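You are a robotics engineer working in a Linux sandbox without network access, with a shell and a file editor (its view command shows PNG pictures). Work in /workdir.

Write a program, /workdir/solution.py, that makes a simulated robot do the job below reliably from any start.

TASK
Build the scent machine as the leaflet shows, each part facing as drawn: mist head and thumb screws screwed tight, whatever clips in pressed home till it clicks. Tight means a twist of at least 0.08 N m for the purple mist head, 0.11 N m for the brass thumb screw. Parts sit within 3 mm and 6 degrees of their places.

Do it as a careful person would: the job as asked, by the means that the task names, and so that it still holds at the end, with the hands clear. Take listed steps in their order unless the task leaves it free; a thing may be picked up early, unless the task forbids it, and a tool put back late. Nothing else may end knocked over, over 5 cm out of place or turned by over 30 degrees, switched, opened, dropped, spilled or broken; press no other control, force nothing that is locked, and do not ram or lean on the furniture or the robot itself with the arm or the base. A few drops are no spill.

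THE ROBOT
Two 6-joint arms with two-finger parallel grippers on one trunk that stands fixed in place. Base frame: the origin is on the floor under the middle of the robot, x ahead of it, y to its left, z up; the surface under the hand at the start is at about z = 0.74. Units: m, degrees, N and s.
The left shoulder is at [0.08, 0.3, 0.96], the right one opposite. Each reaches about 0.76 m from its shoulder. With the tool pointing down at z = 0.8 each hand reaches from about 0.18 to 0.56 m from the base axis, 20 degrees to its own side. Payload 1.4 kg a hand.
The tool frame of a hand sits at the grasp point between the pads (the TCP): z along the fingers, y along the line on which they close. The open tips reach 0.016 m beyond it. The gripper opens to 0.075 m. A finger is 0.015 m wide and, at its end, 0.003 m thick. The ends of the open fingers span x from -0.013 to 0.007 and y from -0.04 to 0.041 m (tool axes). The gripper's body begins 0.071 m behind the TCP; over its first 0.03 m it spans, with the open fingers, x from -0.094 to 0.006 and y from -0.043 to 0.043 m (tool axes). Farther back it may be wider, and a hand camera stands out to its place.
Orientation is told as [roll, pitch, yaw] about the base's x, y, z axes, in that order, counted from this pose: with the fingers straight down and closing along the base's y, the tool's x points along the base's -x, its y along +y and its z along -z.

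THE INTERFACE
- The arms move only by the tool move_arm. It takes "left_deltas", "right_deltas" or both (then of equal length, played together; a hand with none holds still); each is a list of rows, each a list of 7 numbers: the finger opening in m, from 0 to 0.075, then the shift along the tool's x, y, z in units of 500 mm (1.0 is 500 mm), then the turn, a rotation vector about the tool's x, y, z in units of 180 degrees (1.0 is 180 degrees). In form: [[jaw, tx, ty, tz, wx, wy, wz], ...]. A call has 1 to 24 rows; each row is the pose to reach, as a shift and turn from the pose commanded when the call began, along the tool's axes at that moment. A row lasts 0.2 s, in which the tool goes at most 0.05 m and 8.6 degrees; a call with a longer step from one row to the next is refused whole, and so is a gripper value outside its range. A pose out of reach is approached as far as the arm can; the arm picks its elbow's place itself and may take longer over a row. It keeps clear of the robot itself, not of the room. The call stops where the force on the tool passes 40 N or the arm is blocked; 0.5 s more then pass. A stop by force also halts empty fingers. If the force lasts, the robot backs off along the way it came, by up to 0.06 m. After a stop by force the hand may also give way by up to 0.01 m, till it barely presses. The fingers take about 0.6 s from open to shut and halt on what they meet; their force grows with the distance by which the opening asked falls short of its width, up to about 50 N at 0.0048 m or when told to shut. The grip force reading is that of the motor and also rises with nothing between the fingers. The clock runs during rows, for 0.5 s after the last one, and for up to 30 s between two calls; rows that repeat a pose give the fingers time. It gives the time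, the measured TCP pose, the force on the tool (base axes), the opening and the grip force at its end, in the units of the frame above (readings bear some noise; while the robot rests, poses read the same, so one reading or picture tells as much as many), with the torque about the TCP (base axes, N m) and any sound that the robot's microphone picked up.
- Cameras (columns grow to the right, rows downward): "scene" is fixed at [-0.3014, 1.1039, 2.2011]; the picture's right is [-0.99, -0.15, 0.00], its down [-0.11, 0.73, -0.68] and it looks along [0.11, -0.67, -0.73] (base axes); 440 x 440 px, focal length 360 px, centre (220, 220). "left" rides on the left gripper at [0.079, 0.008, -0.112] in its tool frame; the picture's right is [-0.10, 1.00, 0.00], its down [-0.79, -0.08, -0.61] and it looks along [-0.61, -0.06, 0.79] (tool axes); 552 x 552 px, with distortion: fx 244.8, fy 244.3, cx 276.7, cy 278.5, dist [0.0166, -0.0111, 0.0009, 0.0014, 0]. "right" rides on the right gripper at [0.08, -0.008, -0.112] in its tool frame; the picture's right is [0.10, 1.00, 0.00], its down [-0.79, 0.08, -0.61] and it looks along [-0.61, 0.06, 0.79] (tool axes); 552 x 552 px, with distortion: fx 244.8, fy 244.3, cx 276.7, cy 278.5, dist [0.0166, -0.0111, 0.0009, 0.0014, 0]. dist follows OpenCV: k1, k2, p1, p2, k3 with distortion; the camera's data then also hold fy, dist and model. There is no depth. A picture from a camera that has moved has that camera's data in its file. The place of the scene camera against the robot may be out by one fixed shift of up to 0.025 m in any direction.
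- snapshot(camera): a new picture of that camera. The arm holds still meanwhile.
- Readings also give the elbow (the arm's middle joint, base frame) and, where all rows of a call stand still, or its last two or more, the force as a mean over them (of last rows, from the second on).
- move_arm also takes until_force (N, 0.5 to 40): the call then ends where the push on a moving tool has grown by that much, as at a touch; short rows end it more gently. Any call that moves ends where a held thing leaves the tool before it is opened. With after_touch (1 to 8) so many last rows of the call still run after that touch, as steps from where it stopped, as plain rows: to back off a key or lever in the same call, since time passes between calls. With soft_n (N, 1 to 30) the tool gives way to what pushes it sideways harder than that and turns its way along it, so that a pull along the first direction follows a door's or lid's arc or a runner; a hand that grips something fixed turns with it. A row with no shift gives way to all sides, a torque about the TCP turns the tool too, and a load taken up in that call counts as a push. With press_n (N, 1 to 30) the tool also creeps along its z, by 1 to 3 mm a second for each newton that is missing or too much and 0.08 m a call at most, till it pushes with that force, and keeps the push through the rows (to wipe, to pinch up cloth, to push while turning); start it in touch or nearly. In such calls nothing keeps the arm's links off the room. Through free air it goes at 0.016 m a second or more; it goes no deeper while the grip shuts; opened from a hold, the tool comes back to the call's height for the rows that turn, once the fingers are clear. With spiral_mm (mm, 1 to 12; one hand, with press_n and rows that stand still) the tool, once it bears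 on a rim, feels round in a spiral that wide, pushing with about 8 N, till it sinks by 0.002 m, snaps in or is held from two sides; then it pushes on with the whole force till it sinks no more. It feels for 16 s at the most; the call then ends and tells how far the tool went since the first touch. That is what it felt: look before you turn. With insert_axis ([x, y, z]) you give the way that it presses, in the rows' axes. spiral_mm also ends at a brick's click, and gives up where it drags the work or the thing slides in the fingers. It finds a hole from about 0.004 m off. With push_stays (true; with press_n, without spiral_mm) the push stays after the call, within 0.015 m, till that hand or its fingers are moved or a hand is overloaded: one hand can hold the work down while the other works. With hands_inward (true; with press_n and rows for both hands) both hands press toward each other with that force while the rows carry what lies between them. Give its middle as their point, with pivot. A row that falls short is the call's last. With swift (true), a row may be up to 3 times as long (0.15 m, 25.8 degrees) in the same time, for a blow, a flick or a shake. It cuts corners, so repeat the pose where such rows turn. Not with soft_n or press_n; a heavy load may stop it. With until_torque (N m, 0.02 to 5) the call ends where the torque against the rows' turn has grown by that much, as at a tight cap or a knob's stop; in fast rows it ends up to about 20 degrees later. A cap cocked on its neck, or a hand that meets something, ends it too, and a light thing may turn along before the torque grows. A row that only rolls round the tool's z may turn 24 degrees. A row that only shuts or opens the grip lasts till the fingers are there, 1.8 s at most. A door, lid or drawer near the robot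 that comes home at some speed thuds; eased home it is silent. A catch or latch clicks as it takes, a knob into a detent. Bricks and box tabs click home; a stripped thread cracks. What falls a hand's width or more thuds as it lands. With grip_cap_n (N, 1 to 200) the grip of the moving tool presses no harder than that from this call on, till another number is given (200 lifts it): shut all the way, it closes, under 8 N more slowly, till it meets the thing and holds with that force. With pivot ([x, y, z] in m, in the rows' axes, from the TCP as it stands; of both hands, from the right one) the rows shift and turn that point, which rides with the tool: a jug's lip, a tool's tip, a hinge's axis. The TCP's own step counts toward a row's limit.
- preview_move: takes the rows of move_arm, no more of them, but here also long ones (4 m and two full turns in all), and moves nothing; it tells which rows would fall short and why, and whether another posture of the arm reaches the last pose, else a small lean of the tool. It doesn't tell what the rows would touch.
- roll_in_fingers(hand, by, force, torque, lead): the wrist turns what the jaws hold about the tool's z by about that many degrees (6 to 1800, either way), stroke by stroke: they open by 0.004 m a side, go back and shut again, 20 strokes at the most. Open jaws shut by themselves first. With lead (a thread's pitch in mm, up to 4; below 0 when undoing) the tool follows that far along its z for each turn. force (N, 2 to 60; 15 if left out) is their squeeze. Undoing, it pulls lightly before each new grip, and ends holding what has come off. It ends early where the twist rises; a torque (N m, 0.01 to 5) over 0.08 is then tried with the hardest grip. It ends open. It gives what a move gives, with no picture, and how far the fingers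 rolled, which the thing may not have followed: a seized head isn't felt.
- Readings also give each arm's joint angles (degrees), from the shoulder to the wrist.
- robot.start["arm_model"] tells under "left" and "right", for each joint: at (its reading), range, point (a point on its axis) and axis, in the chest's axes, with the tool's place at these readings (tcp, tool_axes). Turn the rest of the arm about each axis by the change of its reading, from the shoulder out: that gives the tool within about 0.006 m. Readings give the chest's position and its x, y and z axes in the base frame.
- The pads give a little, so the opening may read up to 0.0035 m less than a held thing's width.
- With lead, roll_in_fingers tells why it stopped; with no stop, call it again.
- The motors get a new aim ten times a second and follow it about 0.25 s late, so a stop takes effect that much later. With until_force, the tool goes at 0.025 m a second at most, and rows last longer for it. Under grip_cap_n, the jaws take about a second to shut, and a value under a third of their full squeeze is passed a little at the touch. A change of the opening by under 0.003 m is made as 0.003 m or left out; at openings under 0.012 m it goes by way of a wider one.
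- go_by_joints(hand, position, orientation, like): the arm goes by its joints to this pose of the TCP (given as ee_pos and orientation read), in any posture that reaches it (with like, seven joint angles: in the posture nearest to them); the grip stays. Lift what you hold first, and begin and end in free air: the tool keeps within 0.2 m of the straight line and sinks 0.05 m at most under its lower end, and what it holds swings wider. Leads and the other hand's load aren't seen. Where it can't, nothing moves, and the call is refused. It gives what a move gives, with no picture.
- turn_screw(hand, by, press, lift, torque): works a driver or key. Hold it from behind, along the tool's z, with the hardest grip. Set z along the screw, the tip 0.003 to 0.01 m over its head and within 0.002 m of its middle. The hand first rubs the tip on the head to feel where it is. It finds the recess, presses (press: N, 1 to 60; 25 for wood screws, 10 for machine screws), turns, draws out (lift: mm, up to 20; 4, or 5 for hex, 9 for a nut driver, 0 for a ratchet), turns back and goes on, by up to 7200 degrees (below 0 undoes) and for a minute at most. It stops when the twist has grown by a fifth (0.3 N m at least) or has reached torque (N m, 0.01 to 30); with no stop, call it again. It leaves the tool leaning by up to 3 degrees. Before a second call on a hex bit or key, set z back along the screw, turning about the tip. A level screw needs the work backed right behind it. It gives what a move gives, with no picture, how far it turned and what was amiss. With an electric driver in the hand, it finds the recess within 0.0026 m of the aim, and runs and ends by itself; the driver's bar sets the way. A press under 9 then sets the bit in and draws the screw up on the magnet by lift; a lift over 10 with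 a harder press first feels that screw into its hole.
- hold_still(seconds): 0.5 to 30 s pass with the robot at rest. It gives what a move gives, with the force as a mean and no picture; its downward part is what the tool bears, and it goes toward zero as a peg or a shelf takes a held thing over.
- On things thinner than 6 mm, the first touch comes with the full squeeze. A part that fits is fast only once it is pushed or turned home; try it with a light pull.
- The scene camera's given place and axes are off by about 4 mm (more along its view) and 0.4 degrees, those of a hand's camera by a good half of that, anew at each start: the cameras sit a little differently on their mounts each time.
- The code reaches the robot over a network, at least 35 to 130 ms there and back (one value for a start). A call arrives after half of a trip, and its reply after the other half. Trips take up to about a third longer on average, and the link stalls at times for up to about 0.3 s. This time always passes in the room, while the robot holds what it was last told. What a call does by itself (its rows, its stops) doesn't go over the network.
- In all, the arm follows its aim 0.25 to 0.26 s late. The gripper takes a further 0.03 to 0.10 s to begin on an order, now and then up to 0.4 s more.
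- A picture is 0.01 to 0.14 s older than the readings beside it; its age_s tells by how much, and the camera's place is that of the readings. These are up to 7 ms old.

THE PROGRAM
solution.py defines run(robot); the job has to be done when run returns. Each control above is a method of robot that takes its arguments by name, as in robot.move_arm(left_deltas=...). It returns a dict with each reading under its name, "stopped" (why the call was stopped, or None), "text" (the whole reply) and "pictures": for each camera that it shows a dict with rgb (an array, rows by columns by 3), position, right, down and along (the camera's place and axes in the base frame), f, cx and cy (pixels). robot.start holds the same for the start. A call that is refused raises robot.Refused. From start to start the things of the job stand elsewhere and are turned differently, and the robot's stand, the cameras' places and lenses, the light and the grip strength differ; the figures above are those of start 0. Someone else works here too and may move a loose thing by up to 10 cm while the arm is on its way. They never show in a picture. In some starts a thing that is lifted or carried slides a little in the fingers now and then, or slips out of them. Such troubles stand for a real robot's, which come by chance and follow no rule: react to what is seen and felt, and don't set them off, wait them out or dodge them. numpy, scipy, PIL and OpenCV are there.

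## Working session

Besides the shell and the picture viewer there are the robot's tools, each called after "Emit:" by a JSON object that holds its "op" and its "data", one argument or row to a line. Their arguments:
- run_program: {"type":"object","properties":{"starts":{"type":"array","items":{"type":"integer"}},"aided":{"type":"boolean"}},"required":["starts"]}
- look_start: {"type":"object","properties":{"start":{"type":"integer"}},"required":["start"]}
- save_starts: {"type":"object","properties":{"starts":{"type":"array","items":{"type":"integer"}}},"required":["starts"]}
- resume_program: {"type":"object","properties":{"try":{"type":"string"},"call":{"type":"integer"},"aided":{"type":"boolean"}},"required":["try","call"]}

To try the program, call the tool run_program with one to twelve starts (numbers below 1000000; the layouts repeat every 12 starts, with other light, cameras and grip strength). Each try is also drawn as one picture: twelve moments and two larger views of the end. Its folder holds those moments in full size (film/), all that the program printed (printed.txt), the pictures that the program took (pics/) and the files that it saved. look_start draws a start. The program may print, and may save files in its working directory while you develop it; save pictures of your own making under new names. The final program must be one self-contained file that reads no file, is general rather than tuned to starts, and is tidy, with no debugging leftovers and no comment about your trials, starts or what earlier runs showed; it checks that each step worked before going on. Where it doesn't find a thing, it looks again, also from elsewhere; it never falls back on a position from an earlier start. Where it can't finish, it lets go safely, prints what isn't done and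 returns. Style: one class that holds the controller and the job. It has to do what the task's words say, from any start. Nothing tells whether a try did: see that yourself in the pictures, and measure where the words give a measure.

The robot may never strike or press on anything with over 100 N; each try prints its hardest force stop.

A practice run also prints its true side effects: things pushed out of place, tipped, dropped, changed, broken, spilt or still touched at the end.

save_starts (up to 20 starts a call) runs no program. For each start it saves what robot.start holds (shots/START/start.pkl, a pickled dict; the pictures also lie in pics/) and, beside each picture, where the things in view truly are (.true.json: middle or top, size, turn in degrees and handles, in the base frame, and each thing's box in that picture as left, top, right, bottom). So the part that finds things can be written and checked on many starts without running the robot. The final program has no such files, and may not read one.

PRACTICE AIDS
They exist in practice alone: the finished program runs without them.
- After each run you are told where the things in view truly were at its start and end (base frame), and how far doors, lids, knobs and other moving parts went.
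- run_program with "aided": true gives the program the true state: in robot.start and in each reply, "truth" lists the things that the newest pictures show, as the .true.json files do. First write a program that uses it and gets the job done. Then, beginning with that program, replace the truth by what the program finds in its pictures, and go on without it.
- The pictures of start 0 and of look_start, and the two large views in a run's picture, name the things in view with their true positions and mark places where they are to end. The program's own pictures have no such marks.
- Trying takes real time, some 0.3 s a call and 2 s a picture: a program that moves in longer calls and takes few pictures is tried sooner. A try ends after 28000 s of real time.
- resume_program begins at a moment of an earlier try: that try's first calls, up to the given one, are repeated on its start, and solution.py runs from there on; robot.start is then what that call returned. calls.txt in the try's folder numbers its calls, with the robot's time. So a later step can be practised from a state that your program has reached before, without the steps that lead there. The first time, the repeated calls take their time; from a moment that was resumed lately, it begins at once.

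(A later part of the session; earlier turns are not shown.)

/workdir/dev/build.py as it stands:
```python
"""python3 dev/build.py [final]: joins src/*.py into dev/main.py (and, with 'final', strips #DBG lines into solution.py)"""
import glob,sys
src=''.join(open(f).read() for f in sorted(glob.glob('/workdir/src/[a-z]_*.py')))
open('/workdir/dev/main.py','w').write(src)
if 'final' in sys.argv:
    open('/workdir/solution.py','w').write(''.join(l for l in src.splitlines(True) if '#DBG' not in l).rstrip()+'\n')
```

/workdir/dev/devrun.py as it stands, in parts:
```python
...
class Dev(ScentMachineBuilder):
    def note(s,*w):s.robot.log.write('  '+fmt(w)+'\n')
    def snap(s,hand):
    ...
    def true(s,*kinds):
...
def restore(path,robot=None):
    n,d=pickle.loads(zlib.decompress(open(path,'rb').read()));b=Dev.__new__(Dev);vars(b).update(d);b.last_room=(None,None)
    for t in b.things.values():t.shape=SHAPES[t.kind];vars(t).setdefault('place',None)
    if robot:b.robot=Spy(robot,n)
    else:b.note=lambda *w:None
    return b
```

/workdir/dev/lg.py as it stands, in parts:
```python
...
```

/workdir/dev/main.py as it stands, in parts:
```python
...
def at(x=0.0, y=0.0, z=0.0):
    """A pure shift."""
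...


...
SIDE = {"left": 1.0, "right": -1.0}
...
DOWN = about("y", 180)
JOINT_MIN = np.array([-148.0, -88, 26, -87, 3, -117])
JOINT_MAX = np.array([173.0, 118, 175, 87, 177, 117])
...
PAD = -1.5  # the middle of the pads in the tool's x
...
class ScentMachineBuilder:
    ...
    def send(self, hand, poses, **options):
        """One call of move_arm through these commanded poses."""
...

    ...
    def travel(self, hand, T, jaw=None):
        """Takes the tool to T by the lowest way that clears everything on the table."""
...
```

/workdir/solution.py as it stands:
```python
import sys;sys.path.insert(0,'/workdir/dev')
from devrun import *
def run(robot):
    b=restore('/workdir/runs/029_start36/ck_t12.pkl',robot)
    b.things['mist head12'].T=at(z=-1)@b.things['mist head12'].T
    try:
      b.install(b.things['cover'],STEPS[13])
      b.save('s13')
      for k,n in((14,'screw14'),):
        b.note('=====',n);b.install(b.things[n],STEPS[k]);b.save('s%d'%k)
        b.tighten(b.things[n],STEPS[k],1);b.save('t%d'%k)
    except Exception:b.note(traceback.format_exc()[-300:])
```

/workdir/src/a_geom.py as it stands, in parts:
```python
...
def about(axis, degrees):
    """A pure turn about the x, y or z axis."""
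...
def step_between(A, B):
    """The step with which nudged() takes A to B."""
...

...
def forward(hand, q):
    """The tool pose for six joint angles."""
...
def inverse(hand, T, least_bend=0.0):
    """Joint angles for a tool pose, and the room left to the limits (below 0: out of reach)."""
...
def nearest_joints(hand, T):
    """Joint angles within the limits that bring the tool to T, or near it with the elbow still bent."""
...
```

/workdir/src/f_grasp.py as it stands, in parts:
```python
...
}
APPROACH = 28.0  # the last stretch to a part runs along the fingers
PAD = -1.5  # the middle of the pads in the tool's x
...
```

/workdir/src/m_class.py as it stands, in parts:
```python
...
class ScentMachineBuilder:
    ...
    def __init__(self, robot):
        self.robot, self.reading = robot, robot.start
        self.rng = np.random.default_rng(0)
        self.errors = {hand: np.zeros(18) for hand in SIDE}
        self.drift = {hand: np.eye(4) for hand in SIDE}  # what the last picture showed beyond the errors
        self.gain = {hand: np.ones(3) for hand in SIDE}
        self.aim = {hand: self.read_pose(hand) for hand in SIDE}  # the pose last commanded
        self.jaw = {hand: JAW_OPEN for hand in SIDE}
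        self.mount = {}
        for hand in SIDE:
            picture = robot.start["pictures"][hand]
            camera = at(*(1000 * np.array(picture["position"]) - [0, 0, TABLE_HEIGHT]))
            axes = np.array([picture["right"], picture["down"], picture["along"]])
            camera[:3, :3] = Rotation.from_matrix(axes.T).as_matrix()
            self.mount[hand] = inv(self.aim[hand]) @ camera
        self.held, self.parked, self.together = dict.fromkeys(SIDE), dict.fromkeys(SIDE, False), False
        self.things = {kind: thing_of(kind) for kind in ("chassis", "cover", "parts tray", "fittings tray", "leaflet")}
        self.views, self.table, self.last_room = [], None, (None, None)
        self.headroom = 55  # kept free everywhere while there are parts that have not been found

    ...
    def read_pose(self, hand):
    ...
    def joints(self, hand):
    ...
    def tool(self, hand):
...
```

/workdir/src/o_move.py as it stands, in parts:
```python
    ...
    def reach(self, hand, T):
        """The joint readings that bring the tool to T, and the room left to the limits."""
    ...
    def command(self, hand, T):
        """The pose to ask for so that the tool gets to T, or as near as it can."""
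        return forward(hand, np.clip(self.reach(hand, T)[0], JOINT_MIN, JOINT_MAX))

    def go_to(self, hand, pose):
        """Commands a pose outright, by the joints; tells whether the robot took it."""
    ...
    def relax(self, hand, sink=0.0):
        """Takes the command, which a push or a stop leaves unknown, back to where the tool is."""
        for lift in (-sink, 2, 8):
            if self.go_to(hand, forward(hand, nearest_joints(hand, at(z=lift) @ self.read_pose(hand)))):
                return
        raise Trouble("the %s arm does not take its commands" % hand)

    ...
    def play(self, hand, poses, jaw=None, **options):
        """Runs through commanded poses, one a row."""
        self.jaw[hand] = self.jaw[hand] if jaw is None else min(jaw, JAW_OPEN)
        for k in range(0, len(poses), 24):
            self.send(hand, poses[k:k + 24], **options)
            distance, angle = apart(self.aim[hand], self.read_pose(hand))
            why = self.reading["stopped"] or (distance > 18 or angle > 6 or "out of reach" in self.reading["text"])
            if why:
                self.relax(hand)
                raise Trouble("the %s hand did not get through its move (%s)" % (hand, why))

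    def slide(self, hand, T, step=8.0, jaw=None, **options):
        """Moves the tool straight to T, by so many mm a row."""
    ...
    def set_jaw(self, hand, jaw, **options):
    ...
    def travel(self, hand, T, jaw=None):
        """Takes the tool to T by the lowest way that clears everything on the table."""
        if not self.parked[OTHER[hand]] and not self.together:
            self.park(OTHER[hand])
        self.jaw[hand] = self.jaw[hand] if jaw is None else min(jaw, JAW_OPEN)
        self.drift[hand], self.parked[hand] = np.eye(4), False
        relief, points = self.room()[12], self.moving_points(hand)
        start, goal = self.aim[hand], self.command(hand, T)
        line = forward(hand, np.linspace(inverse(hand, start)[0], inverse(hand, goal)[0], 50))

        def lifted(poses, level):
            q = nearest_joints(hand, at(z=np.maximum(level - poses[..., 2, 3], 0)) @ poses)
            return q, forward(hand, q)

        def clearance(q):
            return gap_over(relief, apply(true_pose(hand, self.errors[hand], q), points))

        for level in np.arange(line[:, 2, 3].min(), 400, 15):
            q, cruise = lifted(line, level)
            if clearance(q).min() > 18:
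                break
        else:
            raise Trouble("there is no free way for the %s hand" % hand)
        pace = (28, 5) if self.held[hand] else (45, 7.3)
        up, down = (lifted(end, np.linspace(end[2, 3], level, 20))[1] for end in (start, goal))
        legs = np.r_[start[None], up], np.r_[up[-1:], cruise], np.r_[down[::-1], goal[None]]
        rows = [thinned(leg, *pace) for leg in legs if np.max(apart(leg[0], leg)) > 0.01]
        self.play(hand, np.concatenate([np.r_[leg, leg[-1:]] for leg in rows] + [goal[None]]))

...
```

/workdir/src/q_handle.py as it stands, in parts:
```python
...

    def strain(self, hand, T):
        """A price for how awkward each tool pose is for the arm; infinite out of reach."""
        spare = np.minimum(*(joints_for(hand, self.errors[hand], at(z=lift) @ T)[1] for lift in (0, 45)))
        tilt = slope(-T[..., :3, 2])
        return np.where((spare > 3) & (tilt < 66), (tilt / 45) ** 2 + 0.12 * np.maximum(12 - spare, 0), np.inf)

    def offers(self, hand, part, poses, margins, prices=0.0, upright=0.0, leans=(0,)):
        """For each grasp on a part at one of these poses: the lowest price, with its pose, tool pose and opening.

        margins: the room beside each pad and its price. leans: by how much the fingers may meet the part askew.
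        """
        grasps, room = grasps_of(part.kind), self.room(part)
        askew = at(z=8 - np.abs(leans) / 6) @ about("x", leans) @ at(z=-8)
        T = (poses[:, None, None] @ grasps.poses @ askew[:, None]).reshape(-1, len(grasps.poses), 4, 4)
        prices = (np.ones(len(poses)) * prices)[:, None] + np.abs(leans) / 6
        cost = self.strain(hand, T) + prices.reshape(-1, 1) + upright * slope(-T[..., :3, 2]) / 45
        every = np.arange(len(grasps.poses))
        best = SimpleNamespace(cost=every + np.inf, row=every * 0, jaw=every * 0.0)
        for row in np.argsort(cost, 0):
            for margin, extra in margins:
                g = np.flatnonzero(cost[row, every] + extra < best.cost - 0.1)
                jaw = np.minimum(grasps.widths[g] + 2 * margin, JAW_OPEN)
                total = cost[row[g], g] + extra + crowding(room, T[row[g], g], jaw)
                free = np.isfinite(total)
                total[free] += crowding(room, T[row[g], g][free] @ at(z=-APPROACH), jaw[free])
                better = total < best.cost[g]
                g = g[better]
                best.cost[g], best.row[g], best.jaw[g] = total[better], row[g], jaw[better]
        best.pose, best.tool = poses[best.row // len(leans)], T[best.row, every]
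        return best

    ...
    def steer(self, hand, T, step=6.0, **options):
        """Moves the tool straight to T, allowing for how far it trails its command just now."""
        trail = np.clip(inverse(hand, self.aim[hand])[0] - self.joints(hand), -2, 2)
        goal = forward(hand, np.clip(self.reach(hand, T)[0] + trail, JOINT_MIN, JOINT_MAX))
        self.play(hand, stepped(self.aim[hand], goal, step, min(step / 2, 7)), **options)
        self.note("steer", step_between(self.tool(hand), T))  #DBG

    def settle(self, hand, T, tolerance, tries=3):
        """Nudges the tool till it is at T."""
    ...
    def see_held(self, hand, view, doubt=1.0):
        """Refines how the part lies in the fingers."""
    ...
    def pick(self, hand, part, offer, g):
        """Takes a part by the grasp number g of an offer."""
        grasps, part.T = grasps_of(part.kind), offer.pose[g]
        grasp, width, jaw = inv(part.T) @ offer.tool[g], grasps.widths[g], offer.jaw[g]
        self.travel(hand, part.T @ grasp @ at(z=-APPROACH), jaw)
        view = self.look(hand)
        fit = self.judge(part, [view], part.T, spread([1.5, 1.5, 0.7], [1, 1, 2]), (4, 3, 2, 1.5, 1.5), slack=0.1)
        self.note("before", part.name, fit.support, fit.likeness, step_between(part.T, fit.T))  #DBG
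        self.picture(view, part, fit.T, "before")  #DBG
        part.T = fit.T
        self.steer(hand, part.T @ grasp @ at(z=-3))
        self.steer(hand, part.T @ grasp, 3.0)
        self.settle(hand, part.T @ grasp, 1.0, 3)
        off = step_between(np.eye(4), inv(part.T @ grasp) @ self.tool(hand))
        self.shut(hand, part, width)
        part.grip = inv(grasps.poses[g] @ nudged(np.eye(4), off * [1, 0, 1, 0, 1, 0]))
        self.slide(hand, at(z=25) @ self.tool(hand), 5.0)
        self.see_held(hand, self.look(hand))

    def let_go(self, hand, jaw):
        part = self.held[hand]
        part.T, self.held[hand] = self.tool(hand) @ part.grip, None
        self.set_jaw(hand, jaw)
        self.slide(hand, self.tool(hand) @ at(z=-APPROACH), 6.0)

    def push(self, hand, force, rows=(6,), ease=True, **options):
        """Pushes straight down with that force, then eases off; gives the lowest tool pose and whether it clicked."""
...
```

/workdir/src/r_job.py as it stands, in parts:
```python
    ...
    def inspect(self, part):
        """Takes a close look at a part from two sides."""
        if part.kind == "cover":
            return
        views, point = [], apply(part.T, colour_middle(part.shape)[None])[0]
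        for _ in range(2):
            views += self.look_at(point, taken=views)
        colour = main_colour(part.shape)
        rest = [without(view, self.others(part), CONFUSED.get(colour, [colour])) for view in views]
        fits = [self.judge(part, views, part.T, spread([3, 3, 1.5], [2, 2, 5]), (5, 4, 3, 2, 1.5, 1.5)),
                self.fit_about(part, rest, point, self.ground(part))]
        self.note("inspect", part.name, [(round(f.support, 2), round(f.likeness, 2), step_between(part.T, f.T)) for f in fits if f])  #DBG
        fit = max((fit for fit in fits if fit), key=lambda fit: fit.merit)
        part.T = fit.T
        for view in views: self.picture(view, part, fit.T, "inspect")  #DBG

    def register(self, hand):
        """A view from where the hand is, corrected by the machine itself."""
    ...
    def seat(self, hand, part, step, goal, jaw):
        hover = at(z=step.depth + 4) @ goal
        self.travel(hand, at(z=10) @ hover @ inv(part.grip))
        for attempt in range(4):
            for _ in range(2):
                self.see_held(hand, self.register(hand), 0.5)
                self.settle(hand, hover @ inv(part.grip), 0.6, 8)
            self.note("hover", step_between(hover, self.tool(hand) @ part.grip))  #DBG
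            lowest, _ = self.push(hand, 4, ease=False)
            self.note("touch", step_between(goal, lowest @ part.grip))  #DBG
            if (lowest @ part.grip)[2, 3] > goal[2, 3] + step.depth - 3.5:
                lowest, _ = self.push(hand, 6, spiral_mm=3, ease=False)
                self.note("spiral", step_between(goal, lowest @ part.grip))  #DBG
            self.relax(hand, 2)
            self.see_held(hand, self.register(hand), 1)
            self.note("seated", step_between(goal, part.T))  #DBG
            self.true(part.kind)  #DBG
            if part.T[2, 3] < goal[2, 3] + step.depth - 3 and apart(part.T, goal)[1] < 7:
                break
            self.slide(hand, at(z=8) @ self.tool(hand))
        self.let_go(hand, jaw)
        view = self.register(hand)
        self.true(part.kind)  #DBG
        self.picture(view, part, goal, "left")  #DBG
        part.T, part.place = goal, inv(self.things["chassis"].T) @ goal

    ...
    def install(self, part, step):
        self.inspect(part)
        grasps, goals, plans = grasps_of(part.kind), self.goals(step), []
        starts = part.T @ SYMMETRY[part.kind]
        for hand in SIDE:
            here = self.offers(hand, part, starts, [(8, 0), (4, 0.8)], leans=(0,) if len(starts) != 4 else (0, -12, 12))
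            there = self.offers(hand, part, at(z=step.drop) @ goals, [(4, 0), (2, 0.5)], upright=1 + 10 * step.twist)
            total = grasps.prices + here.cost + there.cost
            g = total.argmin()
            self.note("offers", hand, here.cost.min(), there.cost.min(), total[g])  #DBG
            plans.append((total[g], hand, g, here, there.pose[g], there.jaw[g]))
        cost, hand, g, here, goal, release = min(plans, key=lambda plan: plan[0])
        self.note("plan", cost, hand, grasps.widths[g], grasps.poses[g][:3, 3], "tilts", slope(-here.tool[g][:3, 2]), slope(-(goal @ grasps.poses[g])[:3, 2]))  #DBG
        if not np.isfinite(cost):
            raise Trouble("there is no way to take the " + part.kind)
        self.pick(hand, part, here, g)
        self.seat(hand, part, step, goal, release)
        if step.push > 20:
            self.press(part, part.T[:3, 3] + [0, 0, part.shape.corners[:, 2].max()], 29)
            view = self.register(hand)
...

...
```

View /workdir/runs/032_start36/film.png

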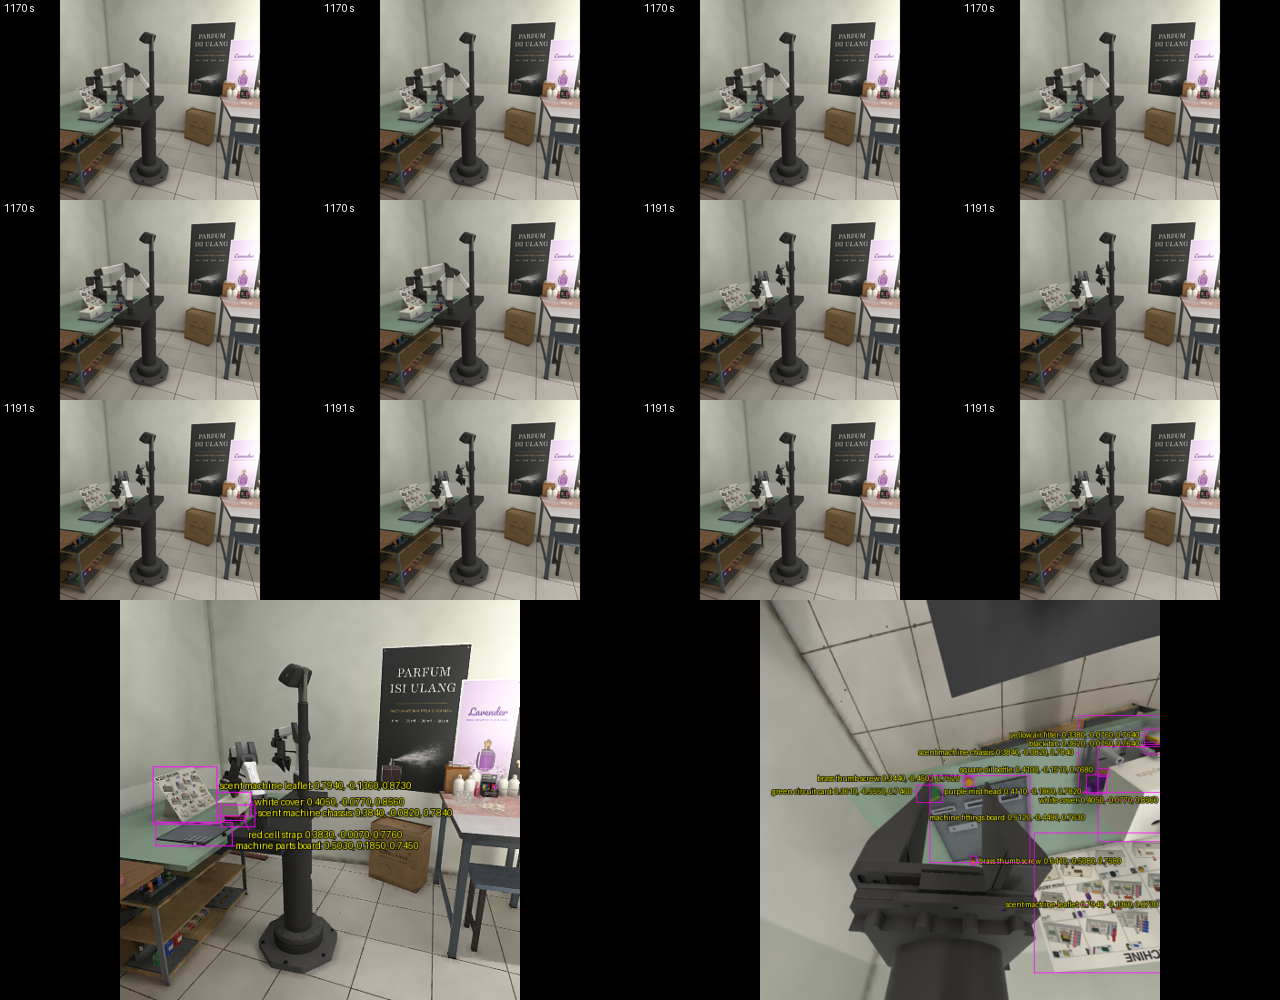

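```bash
cd /workdir && python3 - <<'EOF'
s=open('src/q_handle.py').read()
s=s.replace("def strain(self, hand, T):","def strain(self, hand, T, rise=45):").replace("for lift in (0, 45)))","for lift in (0, rise)))")
s=s.replace("upright=0.0, leans=(0,)):","upright=0.0, leans=(0,), rise=45):").replace("cost = self.strain(hand, T) + prices","cost = self.strain(hand, T, rise) + prices")
open('src/q_handle.py','w').write(s)
s=open('src/r_job.py').read()
s=s.replace("upright=1 + 10 * step.twist)","upright=1 + 10 * step.twist,\n                                rise=125 if part.kind == 'cover' else 45)")
s=s.replace('''        self.travel(hand, at(z=10) @ hover @ inv(part.grip))
''','''        if part.kind == "cover":
            self.travel(hand, at(z=115) @ goal @ inv(part.grip))
            self.see_held(hand, self.register(hand), 1)
            self.settle(hand, at(z=105) @ goal @ inv(part.grip), 1.5)
            self.true("cover")  #DBG
            self.steer(hand, at(z=10) @ hover @ inv(part.grip), 8)
        else:
            self.travel(hand, at(z=10) @ hover @ inv(part.grip))
''')
s=s.replace('''            lowest, _ = self.push(hand, 4, ease=False)
''','''            self.true(part.kind)  #DBG
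            lowest, _ = self.push(hand, 4, ease=False)
''')
open('src/r_job.py','w').write(s)
EOF
python3 dev/build.py
```

```text
(no output)
```

Emit:
{"op": "resume_program", "data": {
  "try": "029_start36",
  "call": 731,
  "aided": true
}}

```text
start 36: the program ran to its end; ended at 1186 s after 9 calls; force stops 0; side effects: sm cover is still touched; picture: runs/033_start36/film.png
truly, at the start (base frame, m): scent machine chassis middle [0.51, -0.123, 0.784], turned 97.0 degrees; black fan middle [0.524, -0.286, 0.76], turned 25.0 degrees; yellow air filter middle [0.412, -0.449, 0.768], turned -90.0 degrees; air pump middle [0.628, -0.402, 0.771], turned -40.0 degrees; square oil bottle middle [0.567, -0.437, 0.769], turned 28.0 degrees; white suction tube middle [0.493, -0.483, 0.763], turned -118.0 degrees; white cover middle [0.572, 0.185, 0.794], turned -90.0 degrees; blue cell middle [0.343, 0.3, 0.747], turned -69.0 degrees; blue cell middle [0.42, 0.18, 0.753], turned 40.0 degrees; blue cell middle [0.448, 0.268, 0.756], turned -90.0 degrees; blue cell middle [0.428, 0.103, 0.753], turned 107.0 degrees; red cell strap middle [0.467, 0.13, 0.751], turned 0.0 degrees; green circuit card middle [0.361, -0.555, 0.746], turned -76.0 degrees; orange air bridge middle [0.46, -0.416, 0.753], turned 100.0 degrees; purple mist head middle [0.593, -0.338, 0.761], turned -168.0 degrees; brass thumb screw middle [0.641, -0.508, 0.758], turned 83.0 degrees
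truly, at the end (base frame, m): scent machine chassis middle [0.384, -0.082, 0.784], turned -89.0 degrees; black fan middle [0.362, -0.075, 0.764], turned 91.0 degrees; yellow air filter middle [0.338, -0.075, 0.764], turned 91.0 degrees; air pump middle [0.403, -0.07, 0.769], turned -55.0 degrees; square oil bottle middle [0.41, -0.15, 0.767], turned 90.0 degrees; white cover middle [0.559, 0.188, 0.8], turned -90.0 degrees; blue cell middle [0.421, -0.007, 0.763], turned -89.0 degrees; blue cell middle [0.396, -0.007, 0.763], turned -88.0 degrees; red cell strap middle [0.383, -0.007, 0.776], turned 91.0 degrees; green circuit card middle [0.361, -0.555, 0.746], turned -77.0 degrees; orange air bridge middle [0.402, -0.087, 0.794], turned -89.0 degrees; purple mist head middle [0.41, -0.15, 0.804], turned -96.0 degrees; brass thumb screw middle [0.641, -0.508, 0.758], turned 83.0 degrees; brass thumb screw middle [0.344, -0.45, 0.752], turned 67.0 degrees; machine parts board middle [0.503, 0.185, 0.745], turned -90.0 degrees; green slim bottle middle [0.649, 0.257, 0.506], turned -90.0 degrees
```

```bash
cd /workdir && python3 dev/lg.py 033 '=====|TRUE\(|heard|CHECK|Error|Trouble|stop|roll|resting|tighten|plan|touch|spiral|seated|hover|before|held|anchor|reach'
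```

```text
/workdir/runs/033_start36
 plan 2.46 left 59.00 [ -2.  -11.8  95.78] tilts 30.00 30.00
 anchor left 0.48 52.00 [0. 0. 0. 0. 0. 0.]
 before cover 0.87 0.31 [-0.46 1.67 0.95 0.2 -0.  0.38]
  raise Trouble("the %s hand did not get through its move (%s)" % (hand, why))
main.Trouble: the left hand did not get through its move (True)
```

```bash
cd /workdir && grep -E "^#7[34]|steer" runs/033*/log.txt | cut -c1-400
```

```text
#732 t1175 move_arm r {'right_deltas': 13} F[1.2, -1.5, -0.2] w43.9 g0 
#733 t1179 move_arm l {'left_deltas': 15} F[0.2, 0.8, 0.3] w74.6 g0 
#735 t1181 move_arm l {'left_deltas': 5} F[-1.7, -0.3, 0.2] w74.6 g0 
  steer [ 2.58  0.19  1.89 -0.23 -0.4  -0.14]
#736 t1182 move_arm l {'left_deltas': 2} F[0.6, -0.2, -0.4] w74.6 g0 
  steer [ 0.35 -1.51  1.14 -0.07  0.08 -0.04]
#737 t1182 move_arm l {'left_deltas': 1} F[-1.1, 0.6, -0.2] w74.6 g0 
  steer [-0.68 -0.13 -0.07 -0.16  0.18  0.01]
#738 t1184 move_arm l {'left_deltas': 2, 'grip_cap_n': 45} F[-0.4, 0.7, -0.4] w59.8 g50 
#739 t1185 move_arm l {'left_deltas': 6} F[0.9, -0.1, -2.3] w59.8 g50 
#740 t1186 go_by_joints l {} F[-0.2, -0.5, -1.0] w59.8 g50 
```

```bash
cd /workdir && python3 - <<'EOF'
s=open('src/o_move.py').read()
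s=s.replace('''        return forward(hand, np.clip(self.reach(hand, T)[0], JOINT_MIN, JOINT_MAX))
''','''        return forward(hand, np.clip(self.reach(hand, T)[0] + self.sag[hand], JOINT_MIN, JOINT_MAX))

    def trail(self, hand):
        """By how much each joint falls short of its command."""
        return inverse(hand, self.aim[hand])[0] - self.joints(hand)
''')
s=s.replace("(distance > 18 or angle > 6 or","(distance > 40 or angle > 9 or")
s=s.replace("self.errors[hand], q), points))","self.errors[hand], q - self.sag[hand]), points))")
s=s.replace("if clearance(q).min() > 18:","if clearance(q).min() > 18 + 15 * self.sag[hand].any():")
s=s.replace('''            if self.go_to(hand, forward(hand, nearest_joints(hand, at(z=lift) @ self.read_pose(hand)))):''','''            q = nearest_joints(hand, at(z=lift) @ self.read_pose(hand)) + self.sag[hand]
            if self.go_to(hand, forward(hand, np.clip(q, JOINT_MIN, JOINT_MAX))):''')
open('src/o_move.py','w').write(s)
s=open('src/m_class.py').read()
s=s.replace('''        self.gain =''','''        self.sag = {hand: np.zeros(6) for hand in SIDE}  # how far the joints give under a heavy load
        self.gain =''')
open('src/m_class.py','w').write(s)
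s=open('src/q_handle.py').read()
s=s.replace('''        trail = np.clip(inverse(hand, self.aim[hand])[0] - self.joints(hand), -2, 2)
''','''        trail = np.clip(self.trail(hand), self.sag[hand] - 2, self.sag[hand] + 2)
''')
s=s.replace('''        self.slide(hand, at(z=25) @ self.tool(hand), 5.0)
        self.see_held''','''        raised = at(z=25) @ self.tool(hand)
        self.slide(hand, raised, 5.0)
        for _ in range(2 * (part.kind in HEAVY)):
            self.sag[hand] = self.trail(hand)
            self.slide(hand, raised, 5.0)
            self.note("sag", self.sag[hand], step_between(self.tool(hand), self.aim[hand]))  #DBG
        self.see_held''')
s=s.replace('''        self.set_jaw(hand, jaw)
        self.slide(hand, self.tool(hand) @ at(z=-APPROACH), 6.0)''','''        if self.sag[hand].any():
            self.sag[hand] = np.zeros(6)
            self.relax(hand)
        self.set_jaw(hand, jaw)
        self.slide(hand, self.tool(hand) @ at(z=-APPROACH), 6.0)''')
open('src/q_handle.py','w').write(s)
s=open('src/f_grasp.py').read()
s=s.replace('''APPROACH =''','''HEAVY = "chassis", "cover"
APPROACH =''')
open('src/f_grasp.py','w').write(s)
s=open('dev/devrun.py').read()
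s=s.replace("b.last_room=(None,None)\n","b.last_room=(None,None);vars(b).setdefault('sag',{h:np.zeros(6) for h in SIDE})\n")
open('dev/devrun.py','w').write(s)
EOF
python3 dev/build.py
```

```text
(no output)
```

Emit:
{"op": "resume_program", "data": {
  "try": "029_start36",
  "call": 731,
  "aided": true
}}

```text
start 36: the program ran to its end; ended at 1498 s after 181 calls; force stops 0; side effects: none; picture: runs/034_start36/film.png
truly, at the start (base frame, m): scent machine chassis middle [0.51, -0.123, 0.784], turned 97.0 degrees; black fan middle [0.524, -0.286, 0.76], turned 25.0 degrees; yellow air filter middle [0.412, -0.449, 0.768], turned -90.0 degrees; air pump middle [0.628, -0.402, 0.771], turned -40.0 degrees; square oil bottle middle [0.567, -0.437, 0.769], turned 28.0 degrees; white suction tube middle [0.493, -0.483, 0.763], turned -118.0 degrees; white cover middle [0.572, 0.185, 0.794], turned -90.0 degrees; blue cell middle [0.343, 0.3, 0.747], turned -69.0 degrees; blue cell middle [0.42, 0.18, 0.753], turned 40.0 degrees; blue cell middle [0.448, 0.268, 0.756], turned -90.0 degrees; blue cell middle [0.428, 0.103, 0.753], turned 107.0 degrees; red cell strap middle [0.467, 0.13, 0.751], turned 0.0 degrees; green circuit card middle [0.361, -0.555, 0.746], turned -76.0 degrees; orange air bridge middle [0.46, -0.416, 0.753], turned 100.0 degrees; purple mist head middle [0.593, -0.338, 0.761], turned -168.0 degrees; brass thumb screw middle [0.641, -0.508, 0.758], turned 83.0 degrees
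truly, at the end (base frame, m): scent machine chassis middle [0.383, -0.083, 0.784], turned -88.0 degrees; white cover middle [0.383, -0.082, 0.791], turned -88.0 degrees; purple mist head middle [0.41, -0.15, 0.804], turned -95.0 degrees; brass thumb screw middle [0.641, -0.508, 0.758], turned 83.0 degrees; brass thumb screw middle [0.43, -0.047, 0.819], turned 122.0 degrees; silver nozzle middle [0.405, 0.333, 0.749], turned 165.0 degrees; machine parts board middle [0.503, 0.185, 0.745], turned -90.0 degrees; scent machine leaflet middle [0.794, -0.136, 0.873], turned -84.0 degrees; machine fittings board middle [0.512, -0.449, 0.763], turned -90.0 degrees
```

```bash
cd /workdir && python3 dev/lg.py 034 '=====|TRUE\(|heard|CHECK|Error|Trouble|stop|roll|resting|tighten|plan|touch|spiral|seated|hover|before|held|anchor|reach|sag'
```

```text
/workdir/runs/034_start36
 plan 2.46 left 59.00 [ -2.  -11.8  95.78] tilts 30.00 30.00
 anchor left 0.46 50.00 [0. 0. 0. 0. 0. 0.]
 before cover 0.88 0.32 [-0.47 1.27 0.97 0.19 -0.01 0.25]
 sag [ 0.02 -1.62 0.34 -1.45 0.18 -0.12] [ 8.22 -10.4  18.44 -2.9  -3.24 -1.34]
 sag [-0.08 -2.21 0.06 -1.29 0.23 -0.21] [ 7.59 -10.42 18.12 -2.88 -3.15 -1.47]
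 anchor left 0.37 25.00 [0. 0. 0. 0. 0. 0.]
 held cover 0.81 0.32 593.61 [-0.44 -0.16 -0.06 0.17 0.04 -0. ]
 anchor left 0.45 737.99 [ 0.08 -1.27 -0.06 0.34 0.28 -0.14]
 held cover 0.81 0.31 591.62 [ 0.06 -0.06 -0.07 -0.06 0.01 0.01]
 TRUE(ch) cover [ -2.07 -3.96 154. ] yaw 2 tilt 1.0
 anchor left 0.51 648.76 [-0.35 1.03 -1.91 0.03 -0.72 0.21]
 held cover 0.86 0.29 591.63 [-0.07 0.02 -0.03 0.03 -0.02 -0. ]
 anchor left 0.57 743.49 [-0.41 -1.43 -4.21 0.2 -1.07 0.43]
 held cover 0.86 0.25 592.67 [-0.04 0.03 0.05 0.05 -0.03 0.01]
 hover [ 2.63 -2.31 0.75 -0.45 -0.57 0.05]
 TRUE(ch) cover [-2.  0.03 75. ] yaw 1 tilt 1.0
 touch [ 2.5 -3.43 13.39 -0.71 -0.8  0.1 ]
#768 t1222 l {n6, press_n: 6, spiral_mm: 3} F[2.6, -4.3, 2.0] w59.8 g50 the left went: [-0.002, -0.0025, -0.0115] | stopped in row 6 (left hand): it sank and bears again, or is held from two sides
 spiral [ 4.24 -3.76 -2.17 0.07 -1.42 -0.42]
 anchor left 0.50 975.26 [ 0.27 -2.2  0.38 -0.29 0.36 0.03]
 held cover 0.88 0.37 567.30 [-0.11 -0.03 -0.21 -0.06 -0.08 0.05]
 seated [ 4.44 -6.53 0.65 -0.55 -1.47 -0.34]
 TRUE(ch) cover [-0.03 -1.  53. ] yaw 0 tilt 1.0
 TRUE(ch) cover [ 0. 0. 51.] yaw 0 tilt 0.0
 CHECKPOINT s13 call 774 real 33 cpu 3
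 ===== screw14
 anchor right 0.68 1504.91 [-1.25 -0.75 -0.87 0.74 0.02 0.19]
 anchor right 0.77 1232.06 [ 0.07 2.04 -1.54 0.51 0.01 0.19]
 plan 0.40 right 20.00 [-1.5 0. 18. ] tilts 1.27 0.00
 anchor right 0.64 797.26 [ 1.08 -2.41 -1.98 0.86 0.11 0.36]
 before screw14 0.24 0.29 [-0.22 -0.43 -0.05 0.05 0.11 0.05]
 anchor right 0.64 732.51 [ 0.31 -0.21 -0.12 0.2 -0.1 -0.07]
 held screw14 0.80 0.08 41.92 [-2.3  0.02 0.73 -0.14 -1.76 -0.07]
 held screw14 0.80 0.43 41.76 [-0.26 0.05 0.35 -0.  0.29 -0.01]
 held screw14 0.83 0.39 41.65 [-0.13 0.02 0.3 -0.02 0.26 -0.02]
 hover [-0.  -0.56 0.33 -0.26 0.02 -0.14]
 TRUE(ch) screw [-35.41 46.26 102. ] yaw -145 tilt 2.0
 touch [-0.5 -0.53 1.96 -0.22 -0.08 -0.14]
 held screw14 0.79 0.40 40.68 [-0.36 0.03 0.51 0.  -0.18 -0.1 ]
 seated [-0.1 -0.58 2.33 -0.38 -0.36 -0.06]
 TRUE(ch) screw [-35.41 46.26 86. ] yaw -145 tilt 2.0
 TRUE(ch) screw [-33.34 48.19 83. ] yaw -145 tilt 0.0
 CHECKPOINT s14 call 803 real 51 cpu 4
 tighten right 15.86 [[ 39.15 44.05 76.34 60.63 89.02 -95.13]
 resting 0.67 [-0.08 0.29 3.49 -0.55 0.18 0.05]
 rolled [ -0.47  0.71  -2.84  0.96  -0.29 -179.83] [-0.09, 0.13, 0.05]
 TRUE(ch) screw [-33.34 48.19 83. ] yaw 34 tilt 0.0
 resting 0.66 [-0.08 0.23 3.37 -0.96 -1.59 0.09]
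 rolled [ -2.14  1.55  1.27  0.48  -0.41 -179.31] [0.0, 0.05, 0.05]
 TRUE(ch) screw [-34.34 48.23 83. ] yaw -147 tilt 0.0
 resting 0.68 [-0.07 0.33 2.75 -0.84 -0.49 0.03]
 rolled [ -0.77  0.49  -0.55  0.88  -0.42 -179.47] [-0.09, 0.11, 0.1]
 TRUE(ch) screw [-34.34 48.23 82. ] yaw 32 tilt 0.0
 resting 0.67 [-0.02 0.39 2.26 -1.79 -0.46 -0.08]
 rolled [ -1.58  1.02  0.4   0.27  0.06 -179.84] [-0.01, -0.04, 0.06]
 TRUE(ch) screw [-34.34 48.23 82. ] yaw -150 tilt 0.0
 resting 0.62 [-0.07 0.28 2.11 -1.73 -1.9  0.05]
 rolled [ -2.22  1.76  0.53  0.23  -0.38 -179.49] [0.0, -0.01, 0.03]
 TRUE(ch) screw [-34.34 48.23 82. ] yaw 29 tilt 0.0
 resting 0.71 [-0.05 0.38 1.53 -1.13 -0.43 -0.05]
 rolled [ -1.23  0.83  -1.49  0.44  -0.57 -179.42] [-0.15, 0.13, 0.06]
 TRUE(ch) screw [-34.34 48.23 81. ] yaw -151 tilt 0.0
 resting 0.68 [-0.08 0.24 1.37 -1.03 -1.68 0.09]
 rolled [ -2.41  2.51  0.14  0.4  -0.31 -179.42] [-0.07, 0.19, 0.08]
 TRUE(ch) screw [-34.34 48.23 81. ] yaw 29 tilt 0.0
 resting 0.54 [-0.02 0.35 1.01 -2.37 -1.18 -0.05]
 rolled [ -0.69  0.39  -1.75  0.56  -0.57 -179.74] [-0.04, 0.13, 0.06]
 TRUE(ch) screw [-34.34 48.23 80. ] yaw -151 tilt 0.0
 resting 0.58 [-0.08 0.27 0.72 -1.65 -1.73 -0.05]
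 rolled [ -0.45  0.55  -1.01  0.68  -0.33 -179.68] [-0.14, -0.03, 0.03]
 TRUE(ch) screw [-34.34 48.23 80. ] yaw 29 tilt 0.0
 resting 0.67 [-0.08 0.23 0.43 -1.41 -1.71 0.03]
 rolled [ -0.95  0.82  0.76  0.37  -0.25 -179.49] [-0.06, 0.01, 0.05]
 TRUE(ch) screw [-34.34 48.23 80. ] yaw -151 tilt 0.0
 resting 0.61 [-0.09 0.27 -0.12 -0.98 -0.93 -0.08]
 rolled [ -1.99  1.08  -1.06  0.15  -0.58 -179.24] [0.04, 0.05, 0.02]
 TRUE(ch) screw [-34.34 48.23 79. ] yaw 29 tilt 0.0
 resting 0.62 [-0.13 0.23 -0.48 -1.77 -1.91 -0.15]
 rolled [ -2.51  3.59  0.08  0.37  0.21 -178.67] [0.06, -0.05, 0.17]
 TRUE(ch) screw [-34.34 48.23 79. ] yaw -150 tilt 0.0
 CHECKPOINT t14 call 912 real 180 cpu 6
```

```bash
cd /workdir
cat > solution.py <<'EOF'
import sys;sys.path.insert(0,'/workdir/dev')
from devrun import *
def run(robot):
    b=restore('/workdir/runs/034_start36/ck_t14.pkl',robot);h='right'
    p=b.things['screw14']
    T=at(*p.T[:3,3])@at(z=18.5)@about('z',-np.arange(0,720,2.))@DOWN@at(-PAD)
    k=np.argmin(np.abs(b.reach(h,T)[0][:180,5]+80));T=T[k:]
    b.travel(h,at(z=25)@T[0],34);b.register(h);b.steer(h,T[0]);b.settle(h,T[0],1)
    def L(tag):
        r=b.reading;b.note(tag,'cmd %.1f'%step_between(b.command(h,T[0]),b.aim[h])[5],'got %.1f'%step_between(T[0],b.tool(h))[5],r['right_torque'],r['right_force'],r['right_grip_force'],r['text'].partition('heard')[2]);b.snap(h);b.true('screw','chassis')
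    k=0
    for F in (10,18,50):
      b.set_jaw(h,0,grip_cap_n=F)
      L('shut')
      for _ in range(5):
        b.send(h,b.command(h,T[[k+1,k+2,k+3,k+4,k+4,k+4]]));k+=4;L('turn')
EOF
```

```text
(no output)
```

Emit:
{"op": "resume_program", "data": {
  "try": "034_start36",
  "call": 912,
  "aided": true
}}

```text
start 36: the program ran to its end; ended at 1536 s after 42 calls; force stops 0; side effects: sm cover is still touched; sm screw is still touched; picture: runs/035_start36/film.png
truly, at the start (base frame, m): scent machine chassis middle [0.51, -0.123, 0.784], turned 97.0 degrees; black fan middle [0.524, -0.286, 0.76], turned 25.0 degrees; yellow air filter middle [0.412, -0.449, 0.768], turned -90.0 degrees; air pump middle [0.628, -0.402, 0.771], turned -40.0 degrees; square oil bottle middle [0.567, -0.437, 0.769], turned 28.0 degrees; white suction tube middle [0.493, -0.483, 0.763], turned -118.0 degrees; white cover middle [0.572, 0.185, 0.794], turned -90.0 degrees; blue cell middle [0.343, 0.3, 0.747], turned -69.0 degrees; blue cell middle [0.42, 0.18, 0.753], turned 40.0 degrees; blue cell middle [0.448, 0.268, 0.756], turned -90.0 degrees; blue cell middle [0.428, 0.103, 0.753], turned 107.0 degrees; red cell strap middle [0.467, 0.13, 0.751], turned 0.0 degrees; green circuit card middle [0.361, -0.555, 0.746], turned -76.0 degrees; orange air bridge middle [0.46, -0.416, 0.753], turned 100.0 degrees; purple mist head middle [0.593, -0.338, 0.761], turned -168.0 degrees; brass thumb screw middle [0.641, -0.508, 0.758], turned 83.0 degrees
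truly, at the end (base frame, m): scent machine chassis middle [0.383, -0.083, 0.784], turned -88.0 degrees; white cover middle [0.383, -0.082, 0.791], turned -88.0 degrees; blue cell middle [0.418, -0.006, 0.763], turned -88.0 degrees; blue cell middle [0.393, -0.007, 0.763], turned -87.0 degrees; red cell strap middle [0.38, -0.008, 0.776], turned 92.0 degrees; purple mist head middle [0.409, -0.15, 0.804], turned -95.0 degrees; brass thumb screw middle [0.429, -0.047, 0.819], turned 80.0 degrees; silver nozzle middle [0.405, 0.333, 0.749], turned 165.0 degrees; black timer wheel middle [0.34, 0.176, 0.747], turned 90.0 degrees; machine parts board middle [0.503, 0.185, 0.745], turned -90.0 degrees; scent machine leaflet middle [0.794, -0.136, 0.873], turned -84.0 degrees; machine fittings board middle [0.512, -0.449, 0.763], turned -90.0 degrees
```

```bash
cd /workdir && grep -E "turn|shut|TRUE" runs/035*/log.txt | sed 's/TRUE//; s/screw//; s/chassis//; s/  */ /g' | paste - - - | cut -c1-200
```

```text
 shut cmd -0.1 got -0.0 [0.02, -0.03, -0.02] [1.4, 0.5, 1.5] 12.90 	 [383. -83. 44.] yaw -88 tilt 0.0	 (ch) [-34.34 48.23 79. ] yaw -150 tilt 0.0
 turn cmd -8.0 got -7.1 [-0.06, -0.01, 0.04] [-0.7, 0.0, -1.1] 11.10 	 [383. -83. 44.] yaw -88 tilt 0.0	 (ch) [-34.34 48.23 79. ] yaw -151 tilt 0.0
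 turn cmd -16.0 got -14.9 [-0.05, 0.01, 0.08] [-1.2, 0.2, -0.9] 10.80 	 [383. -83. 44.] yaw -88 tilt 0.0	 (ch) [-34.34 48.23 79. ] yaw -152 tilt 0.0
 turn cmd -24.0 got -22.6 [-0.06, 0.09, 0.07] [0.4, 1.3, 0.2] 11.40 	 [383. -83. 44.] yaw -88 tilt 0.0	 (ch) [-34.34 48.23 79. ] yaw -156 tilt 0.0
 turn cmd -32.0 got -30.7 [0.03, -0.01, 0.08] [-1.7, -1.9, -1.1] 12.20 	 [383. -83. 44.] yaw -88 tilt 0.0	 (ch) [-34.34 48.23 79. ] yaw -158 tilt 0.0
 turn cmd -40.0 got -38.6 [-0.01, -0.01, 0.1] [-0.6, -0.8, -1.0] 13.10 	 [383. -83. 44.] yaw -88 tilt 0.0	 (ch) [-34.34 48.23 79. ] yaw -162 tilt 0.0
 shut cmd -40.0 got -38.8 [-0.03, 0.02, 0.07] [-0.5, -0.2, -1.2] 14.30 	 [383. -83. 44.] yaw -88 tilt 0.0	 (ch) [-34.34 48.23 79. ] yaw -162 tilt 0.0
 turn cmd -47.9 got -46.7 [-0.02, -0.08, 0.01] [-2.0, -0.4, -1.5] 14.80 	 [383. -83. 44.] yaw -88 tilt 0.0	 (ch) [-34.34 48.23 79. ] yaw -162 tilt 0.0
 turn cmd -55.9 got -55.0 [-0.02, 0.01, 0.08] [1.9, 1.0, 0.4] 14.80 	 [383. -83. 44.] yaw -88 tilt 0.0	 (ch) [-34.34 48.23 79. ] yaw -162 tilt 0.0
 turn cmd -63.9 got -62.6 [0.02, 0.02, 0.1] [0.2, -1.5, -0.3] 16.20 	 [383. -83. 44.] yaw -88 tilt 0.0	 (ch) [-34.34 48.23 79. ] yaw -162 tilt 0.0
 turn cmd -71.9 got -70.8 [0.01, 0.03, 0.11] [0.5, 0.4, -0.3] 16.50 	 [383. -83. 44.] yaw -88 tilt 0.0	 (ch) [-34.37 47.23 79. ] yaw -163 tilt 0.0
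 turn cmd -79.9 got -79.0 [-0.03, 0.0, 0.01] [-1.6, -1.3, -1.0] 15.50 	 [383. -83. 44.] yaw -88 tilt 0.0	 (ch) [-34.37 47.23 79. ] yaw -163 tilt 0.0
 shut cmd -79.9 got -79.0 [0.04, 0.13, 0.06] [1.3, 1.0, 0.4] 49.60 	 [383. -83. 44.] yaw -88 tilt 0.0	 (ch) [-34.37 47.23 79. ] yaw -163 tilt 0.0
 turn cmd -87.9 got -86.0 [0.24, 0.17, 0.15] [-0.5, -2.0, -1.0] 50.00 	 [383. -83. 44.] yaw -88 tilt 0.0	 (ch) [-34.37 47.23 79. ] yaw -164 tilt 0.0
 turn cmd -95.9 got -93.4 [0.02, -0.03, 0.23] [-0.2, -1.1, -1.8] 50.30 	 [383. -83. 44.] yaw -88 tilt 0.0	 (ch) [-34.37 47.23 79. ] yaw -171 tilt 0.0
 turn cmd -103.9 got -102.9 [0.1, 0.01, 0.08] [2.3, 0.8, -0.6] 49.60 	 [383. -83. 44.] yaw -88 tilt 0.0	 (ch) [-34.37 47.23 79. ] yaw -179 tilt 0.0
 turn cmd -111.9 got -110.8 [-0.02, 0.0, 0.08] [1.0, 0.8, -0.9] 49.70 	 [383. -83. 44.] yaw -88 tilt 0.0	 (ch) [-34.37 47.23 79. ] yaw 173 tilt 0.0
 turn cmd -119.9 got -118.3 [0.28, -0.08, 0.1] [0.3, -1.1, 0.3] 50.40 	 [383. -83. 44.] yaw -88 tilt 0.0	 (ch) [-34.37 47.23 79. ] yaw 168 tilt 0.0
```

```bash
cd /workdir && python3 - <<'EOF'
s=open('solution.py').read()
s=s.replace("at(z=18.5)","at(z=19.5)").replace("for F in (10,18,50):","for F in (200,):").replace("range(5)","range(22)").replace("5]+80","5]+95")
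s=s.replace("r['right_torque'],r['right_force']","r['right_torque'],'t6 %.2f'%(r['right_torque'][2]+np.cross(b.tool(h)[:3,0]*.044,r['right_force'])[2]),r['right_force']")
open('solution.py','w').write(s)
EOF
```

```text
(no output)
```

Emit:
{"op": "resume_program", "data": {
  "try": "034_start36",
  "call": 912,
  "aided": true
}}

```text
start 36: the program ran to its end; ended at 1544 s after 51 calls; force stops 0; side effects: sm screw is still touched; picture: runs/036_start36/film.png
truly, at the start (base frame, m): scent machine chassis middle [0.51, -0.123, 0.784], turned 97.0 degrees; black fan middle [0.524, -0.286, 0.76], turned 25.0 degrees; yellow air filter middle [0.412, -0.449, 0.768], turned -90.0 degrees; air pump middle [0.628, -0.402, 0.771], turned -40.0 degrees; square oil bottle middle [0.567, -0.437, 0.769], turned 28.0 degrees; white suction tube middle [0.493, -0.483, 0.763], turned -118.0 degrees; white cover middle [0.572, 0.185, 0.794], turned -90.0 degrees; blue cell middle [0.343, 0.3, 0.747], turned -69.0 degrees; blue cell middle [0.42, 0.18, 0.753], turned 40.0 degrees; blue cell middle [0.448, 0.268, 0.756], turned -90.0 degrees; blue cell middle [0.428, 0.103, 0.753], turned 107.0 degrees; red cell strap middle [0.467, 0.13, 0.751], turned 0.0 degrees; green circuit card middle [0.361, -0.555, 0.746], turned -76.0 degrees; orange air bridge middle [0.46, -0.416, 0.753], turned 100.0 degrees; purple mist head middle [0.593, -0.338, 0.761], turned -168.0 degrees; brass thumb screw middle [0.641, -0.508, 0.758], turned 83.0 degrees
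truly, at the end (base frame, m): scent machine chassis middle [0.382, -0.082, 0.784], turned -88.0 degrees; white cover middle [0.383, -0.082, 0.791], turned -89.0 degrees; green circuit card middle [0.361, -0.555, 0.746], turned -77.0 degrees; purple mist head middle [0.409, -0.15, 0.804], turned -95.0 degrees; brass thumb screw middle [0.429, -0.047, 0.819], turned 90.0 degrees; silver nozzle middle [0.405, 0.333, 0.749], turned 165.0 degrees; black timer wheel middle [0.34, 0.176, 0.747], turned 90.0 degrees; machine parts board middle [0.503, 0.185, 0.745], turned -90.0 degrees; scent machine leaflet middle [0.794, -0.136, 0.873], turned -84.0 degrees; machine fittings board middle [0.512, -0.449, 0.763], turned -90.0 degrees
```

```bash
cd /workdir && grep -E "turn|shut|TRUE" runs/036*/log.txt | sed 's/TRUE//; s/screw//; s/chassis//; s/  */ /g; s/tilt 0.0//; s/(ch)//; s/\[383. -83. 44.\]//' | paste - - - | cut -c1-200
```

```text
 shut cmd -0.2 got 0.0 [-0.02, 0.04, 0.02] t6 0.05 [0.8, 0.2, 0.9] 50.20 	  yaw -88 	  [-34.34 48.23 79. ] yaw -150 
 turn cmd -8.0 got -6.5 [-0.14, 0.12, 0.12] t6 -0.05 [-2.1, -3.6, -1.0] 49.90 	  yaw -88 	  [-34.34 48.23 79. ] yaw -157 
 turn cmd -16.0 got -14.5 [0.03, 0.04, 0.11] t6 0.03 [-1.2, -1.5, -1.0] 49.60 	  yaw -88 	  [-34.34 48.23 79. ] yaw -165 
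 turn cmd -24.0 got -21.8 [0.0, 0.04, 0.24] t6 0.21 [-0.4, -0.9, -0.7] 49.80 	  yaw -88 	  [-34.34 48.23 79. ] yaw -171 
 turn cmd -32.0 got -29.4 [-0.06, 0.3, 0.23] t6 0.25 [0.5, -0.2, -0.1] 50.00 	  yaw -88 	  [-34.34 48.23 79. ] yaw -175 
 turn cmd -40.0 got -38.2 [-0.13, -0.09, 0.1] t6 0.11 [0.3, -0.9, -1.3] 49.80 	  yaw -88 	  [-34.34 48.23 79. ] yaw -175 
 turn cmd -48.0 got -47.0 [-0.04, 0.02, 0.0] t6 -0.03 [-0.8, -1.5, -1.8] 50.60 	  yaw -88 	  [-34.34 48.23 79. ] yaw -175 
 turn cmd -55.9 got -53.3 [0.06, 0.23, 0.23] t6 0.20 [-0.7, -0.5, -0.4] 49.40 	  yaw -88 	  [-34.34 48.23 79. ] yaw -175 
 turn cmd -63.9 got -60.7 [0.13, 0.38, 0.28] t6 0.28 [-0.1, -0.3, 1.1] 49.90 	  yaw -88 	  [-34.34 48.23 79. ] yaw -179 
 turn cmd -71.9 got -69.5 [0.08, 0.18, 0.18] t6 0.15 [-1.3, -1.3, -0.6] 49.80 	  yaw -88 	  [-34.34 48.23 79. ] yaw -179 
 turn cmd -79.9 got -78.8 [0.11, 0.1, 0.01] t6 0.05 [0.2, -1.5, -0.2] 49.80 	  yaw -88 	  [-34.34 48.23 79. ] yaw -179 
 turn cmd -87.9 got -85.9 [0.02, 0.0, 0.2] t6 0.21 [0.9, 0.5, -0.9] 49.80 	  yaw -88 	  [-34.37 47.23 79. ] yaw -179 
 turn cmd -95.9 got -93.0 [0.13, 0.1, 0.41] t6 0.39 [-4.2, -3.0, -3.0] 50.00 	  yaw -88 	  [-34.37 47.23 79. ] yaw -180 
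 turn cmd -103.9 got -102.1 [0.1, 0.07, 0.15] t6 0.20 [2.8, 0.4, 0.4] 50.20 	  yaw -88 	  [-34.37 47.23 79. ] yaw -180 
 turn cmd -111.9 got -110.7 [0.05, 0.1, 0.08] t6 0.07 [0.3, 0.5, 0.6] 49.90 	  yaw -88 	  [-34.37 47.23 79. ] yaw -180 
 turn cmd -119.9 got -117.6 [-0.02, 0.04, 0.23] t6 0.19 [1.1, 1.2, 0.0] 49.90 	  yaw -88 	  [-34.37 47.23 79. ] yaw -180 
 turn cmd -127.9 got -125.5 [0.17, -0.07, 0.28] t6 0.33 [-0.7, -1.3, 0.2] 49.50 	  yaw -88 	  [-34.37 47.23 79. ] yaw 179 
 turn cmd -135.9 got -134.4 [0.0, -0.02, 0.17] t6 0.12 [1.2, 1.2, 0.1] 50.10 	  yaw -88 	  [-34.37 47.23 79. ] yaw 179 
 turn cmd -143.9 got -142.9 [0.07, -0.02, 0.04] t6 0.01 [2.6, 0.3, 0.4] 50.40 	  yaw -88 	  [-34.37 47.23 79. ] yaw 179 
 turn cmd -151.8 got -149.4 [0.02, 0.0, 0.23] t6 0.20 [1.5, 0.2, 0.2] 50.30 	 [382. -83. 44.] yaw -88 	  [-34.34 48.23 79. ] yaw 179 
 turn cmd -159.8 got -157.5 [0.2, -0.14, 0.27] t6 0.23 [1.5, 0.4, 0.6] 49.50 	 [382. -83. 44.] yaw -88 	  [-34.34 48.23 79. ] yaw 178 
 turn cmd -167.8 got -166.1 [0.18, -0.15, 0.19] t6 0.15 [1.2, 0.4, -1.1] 49.90 	 [382. -82. 44.] yaw -88 	  [-33.34 48.19 79. ] yaw 178 
 turn cmd -175.8 got -174.7 [0.15, -0.1, 0.05] t6 -0.01 [0.6, 1.2, 0.2] 50.20 	 [382. -82. 44.] yaw -88 	  [-33.34 48.19 79. ] yaw 178 
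```

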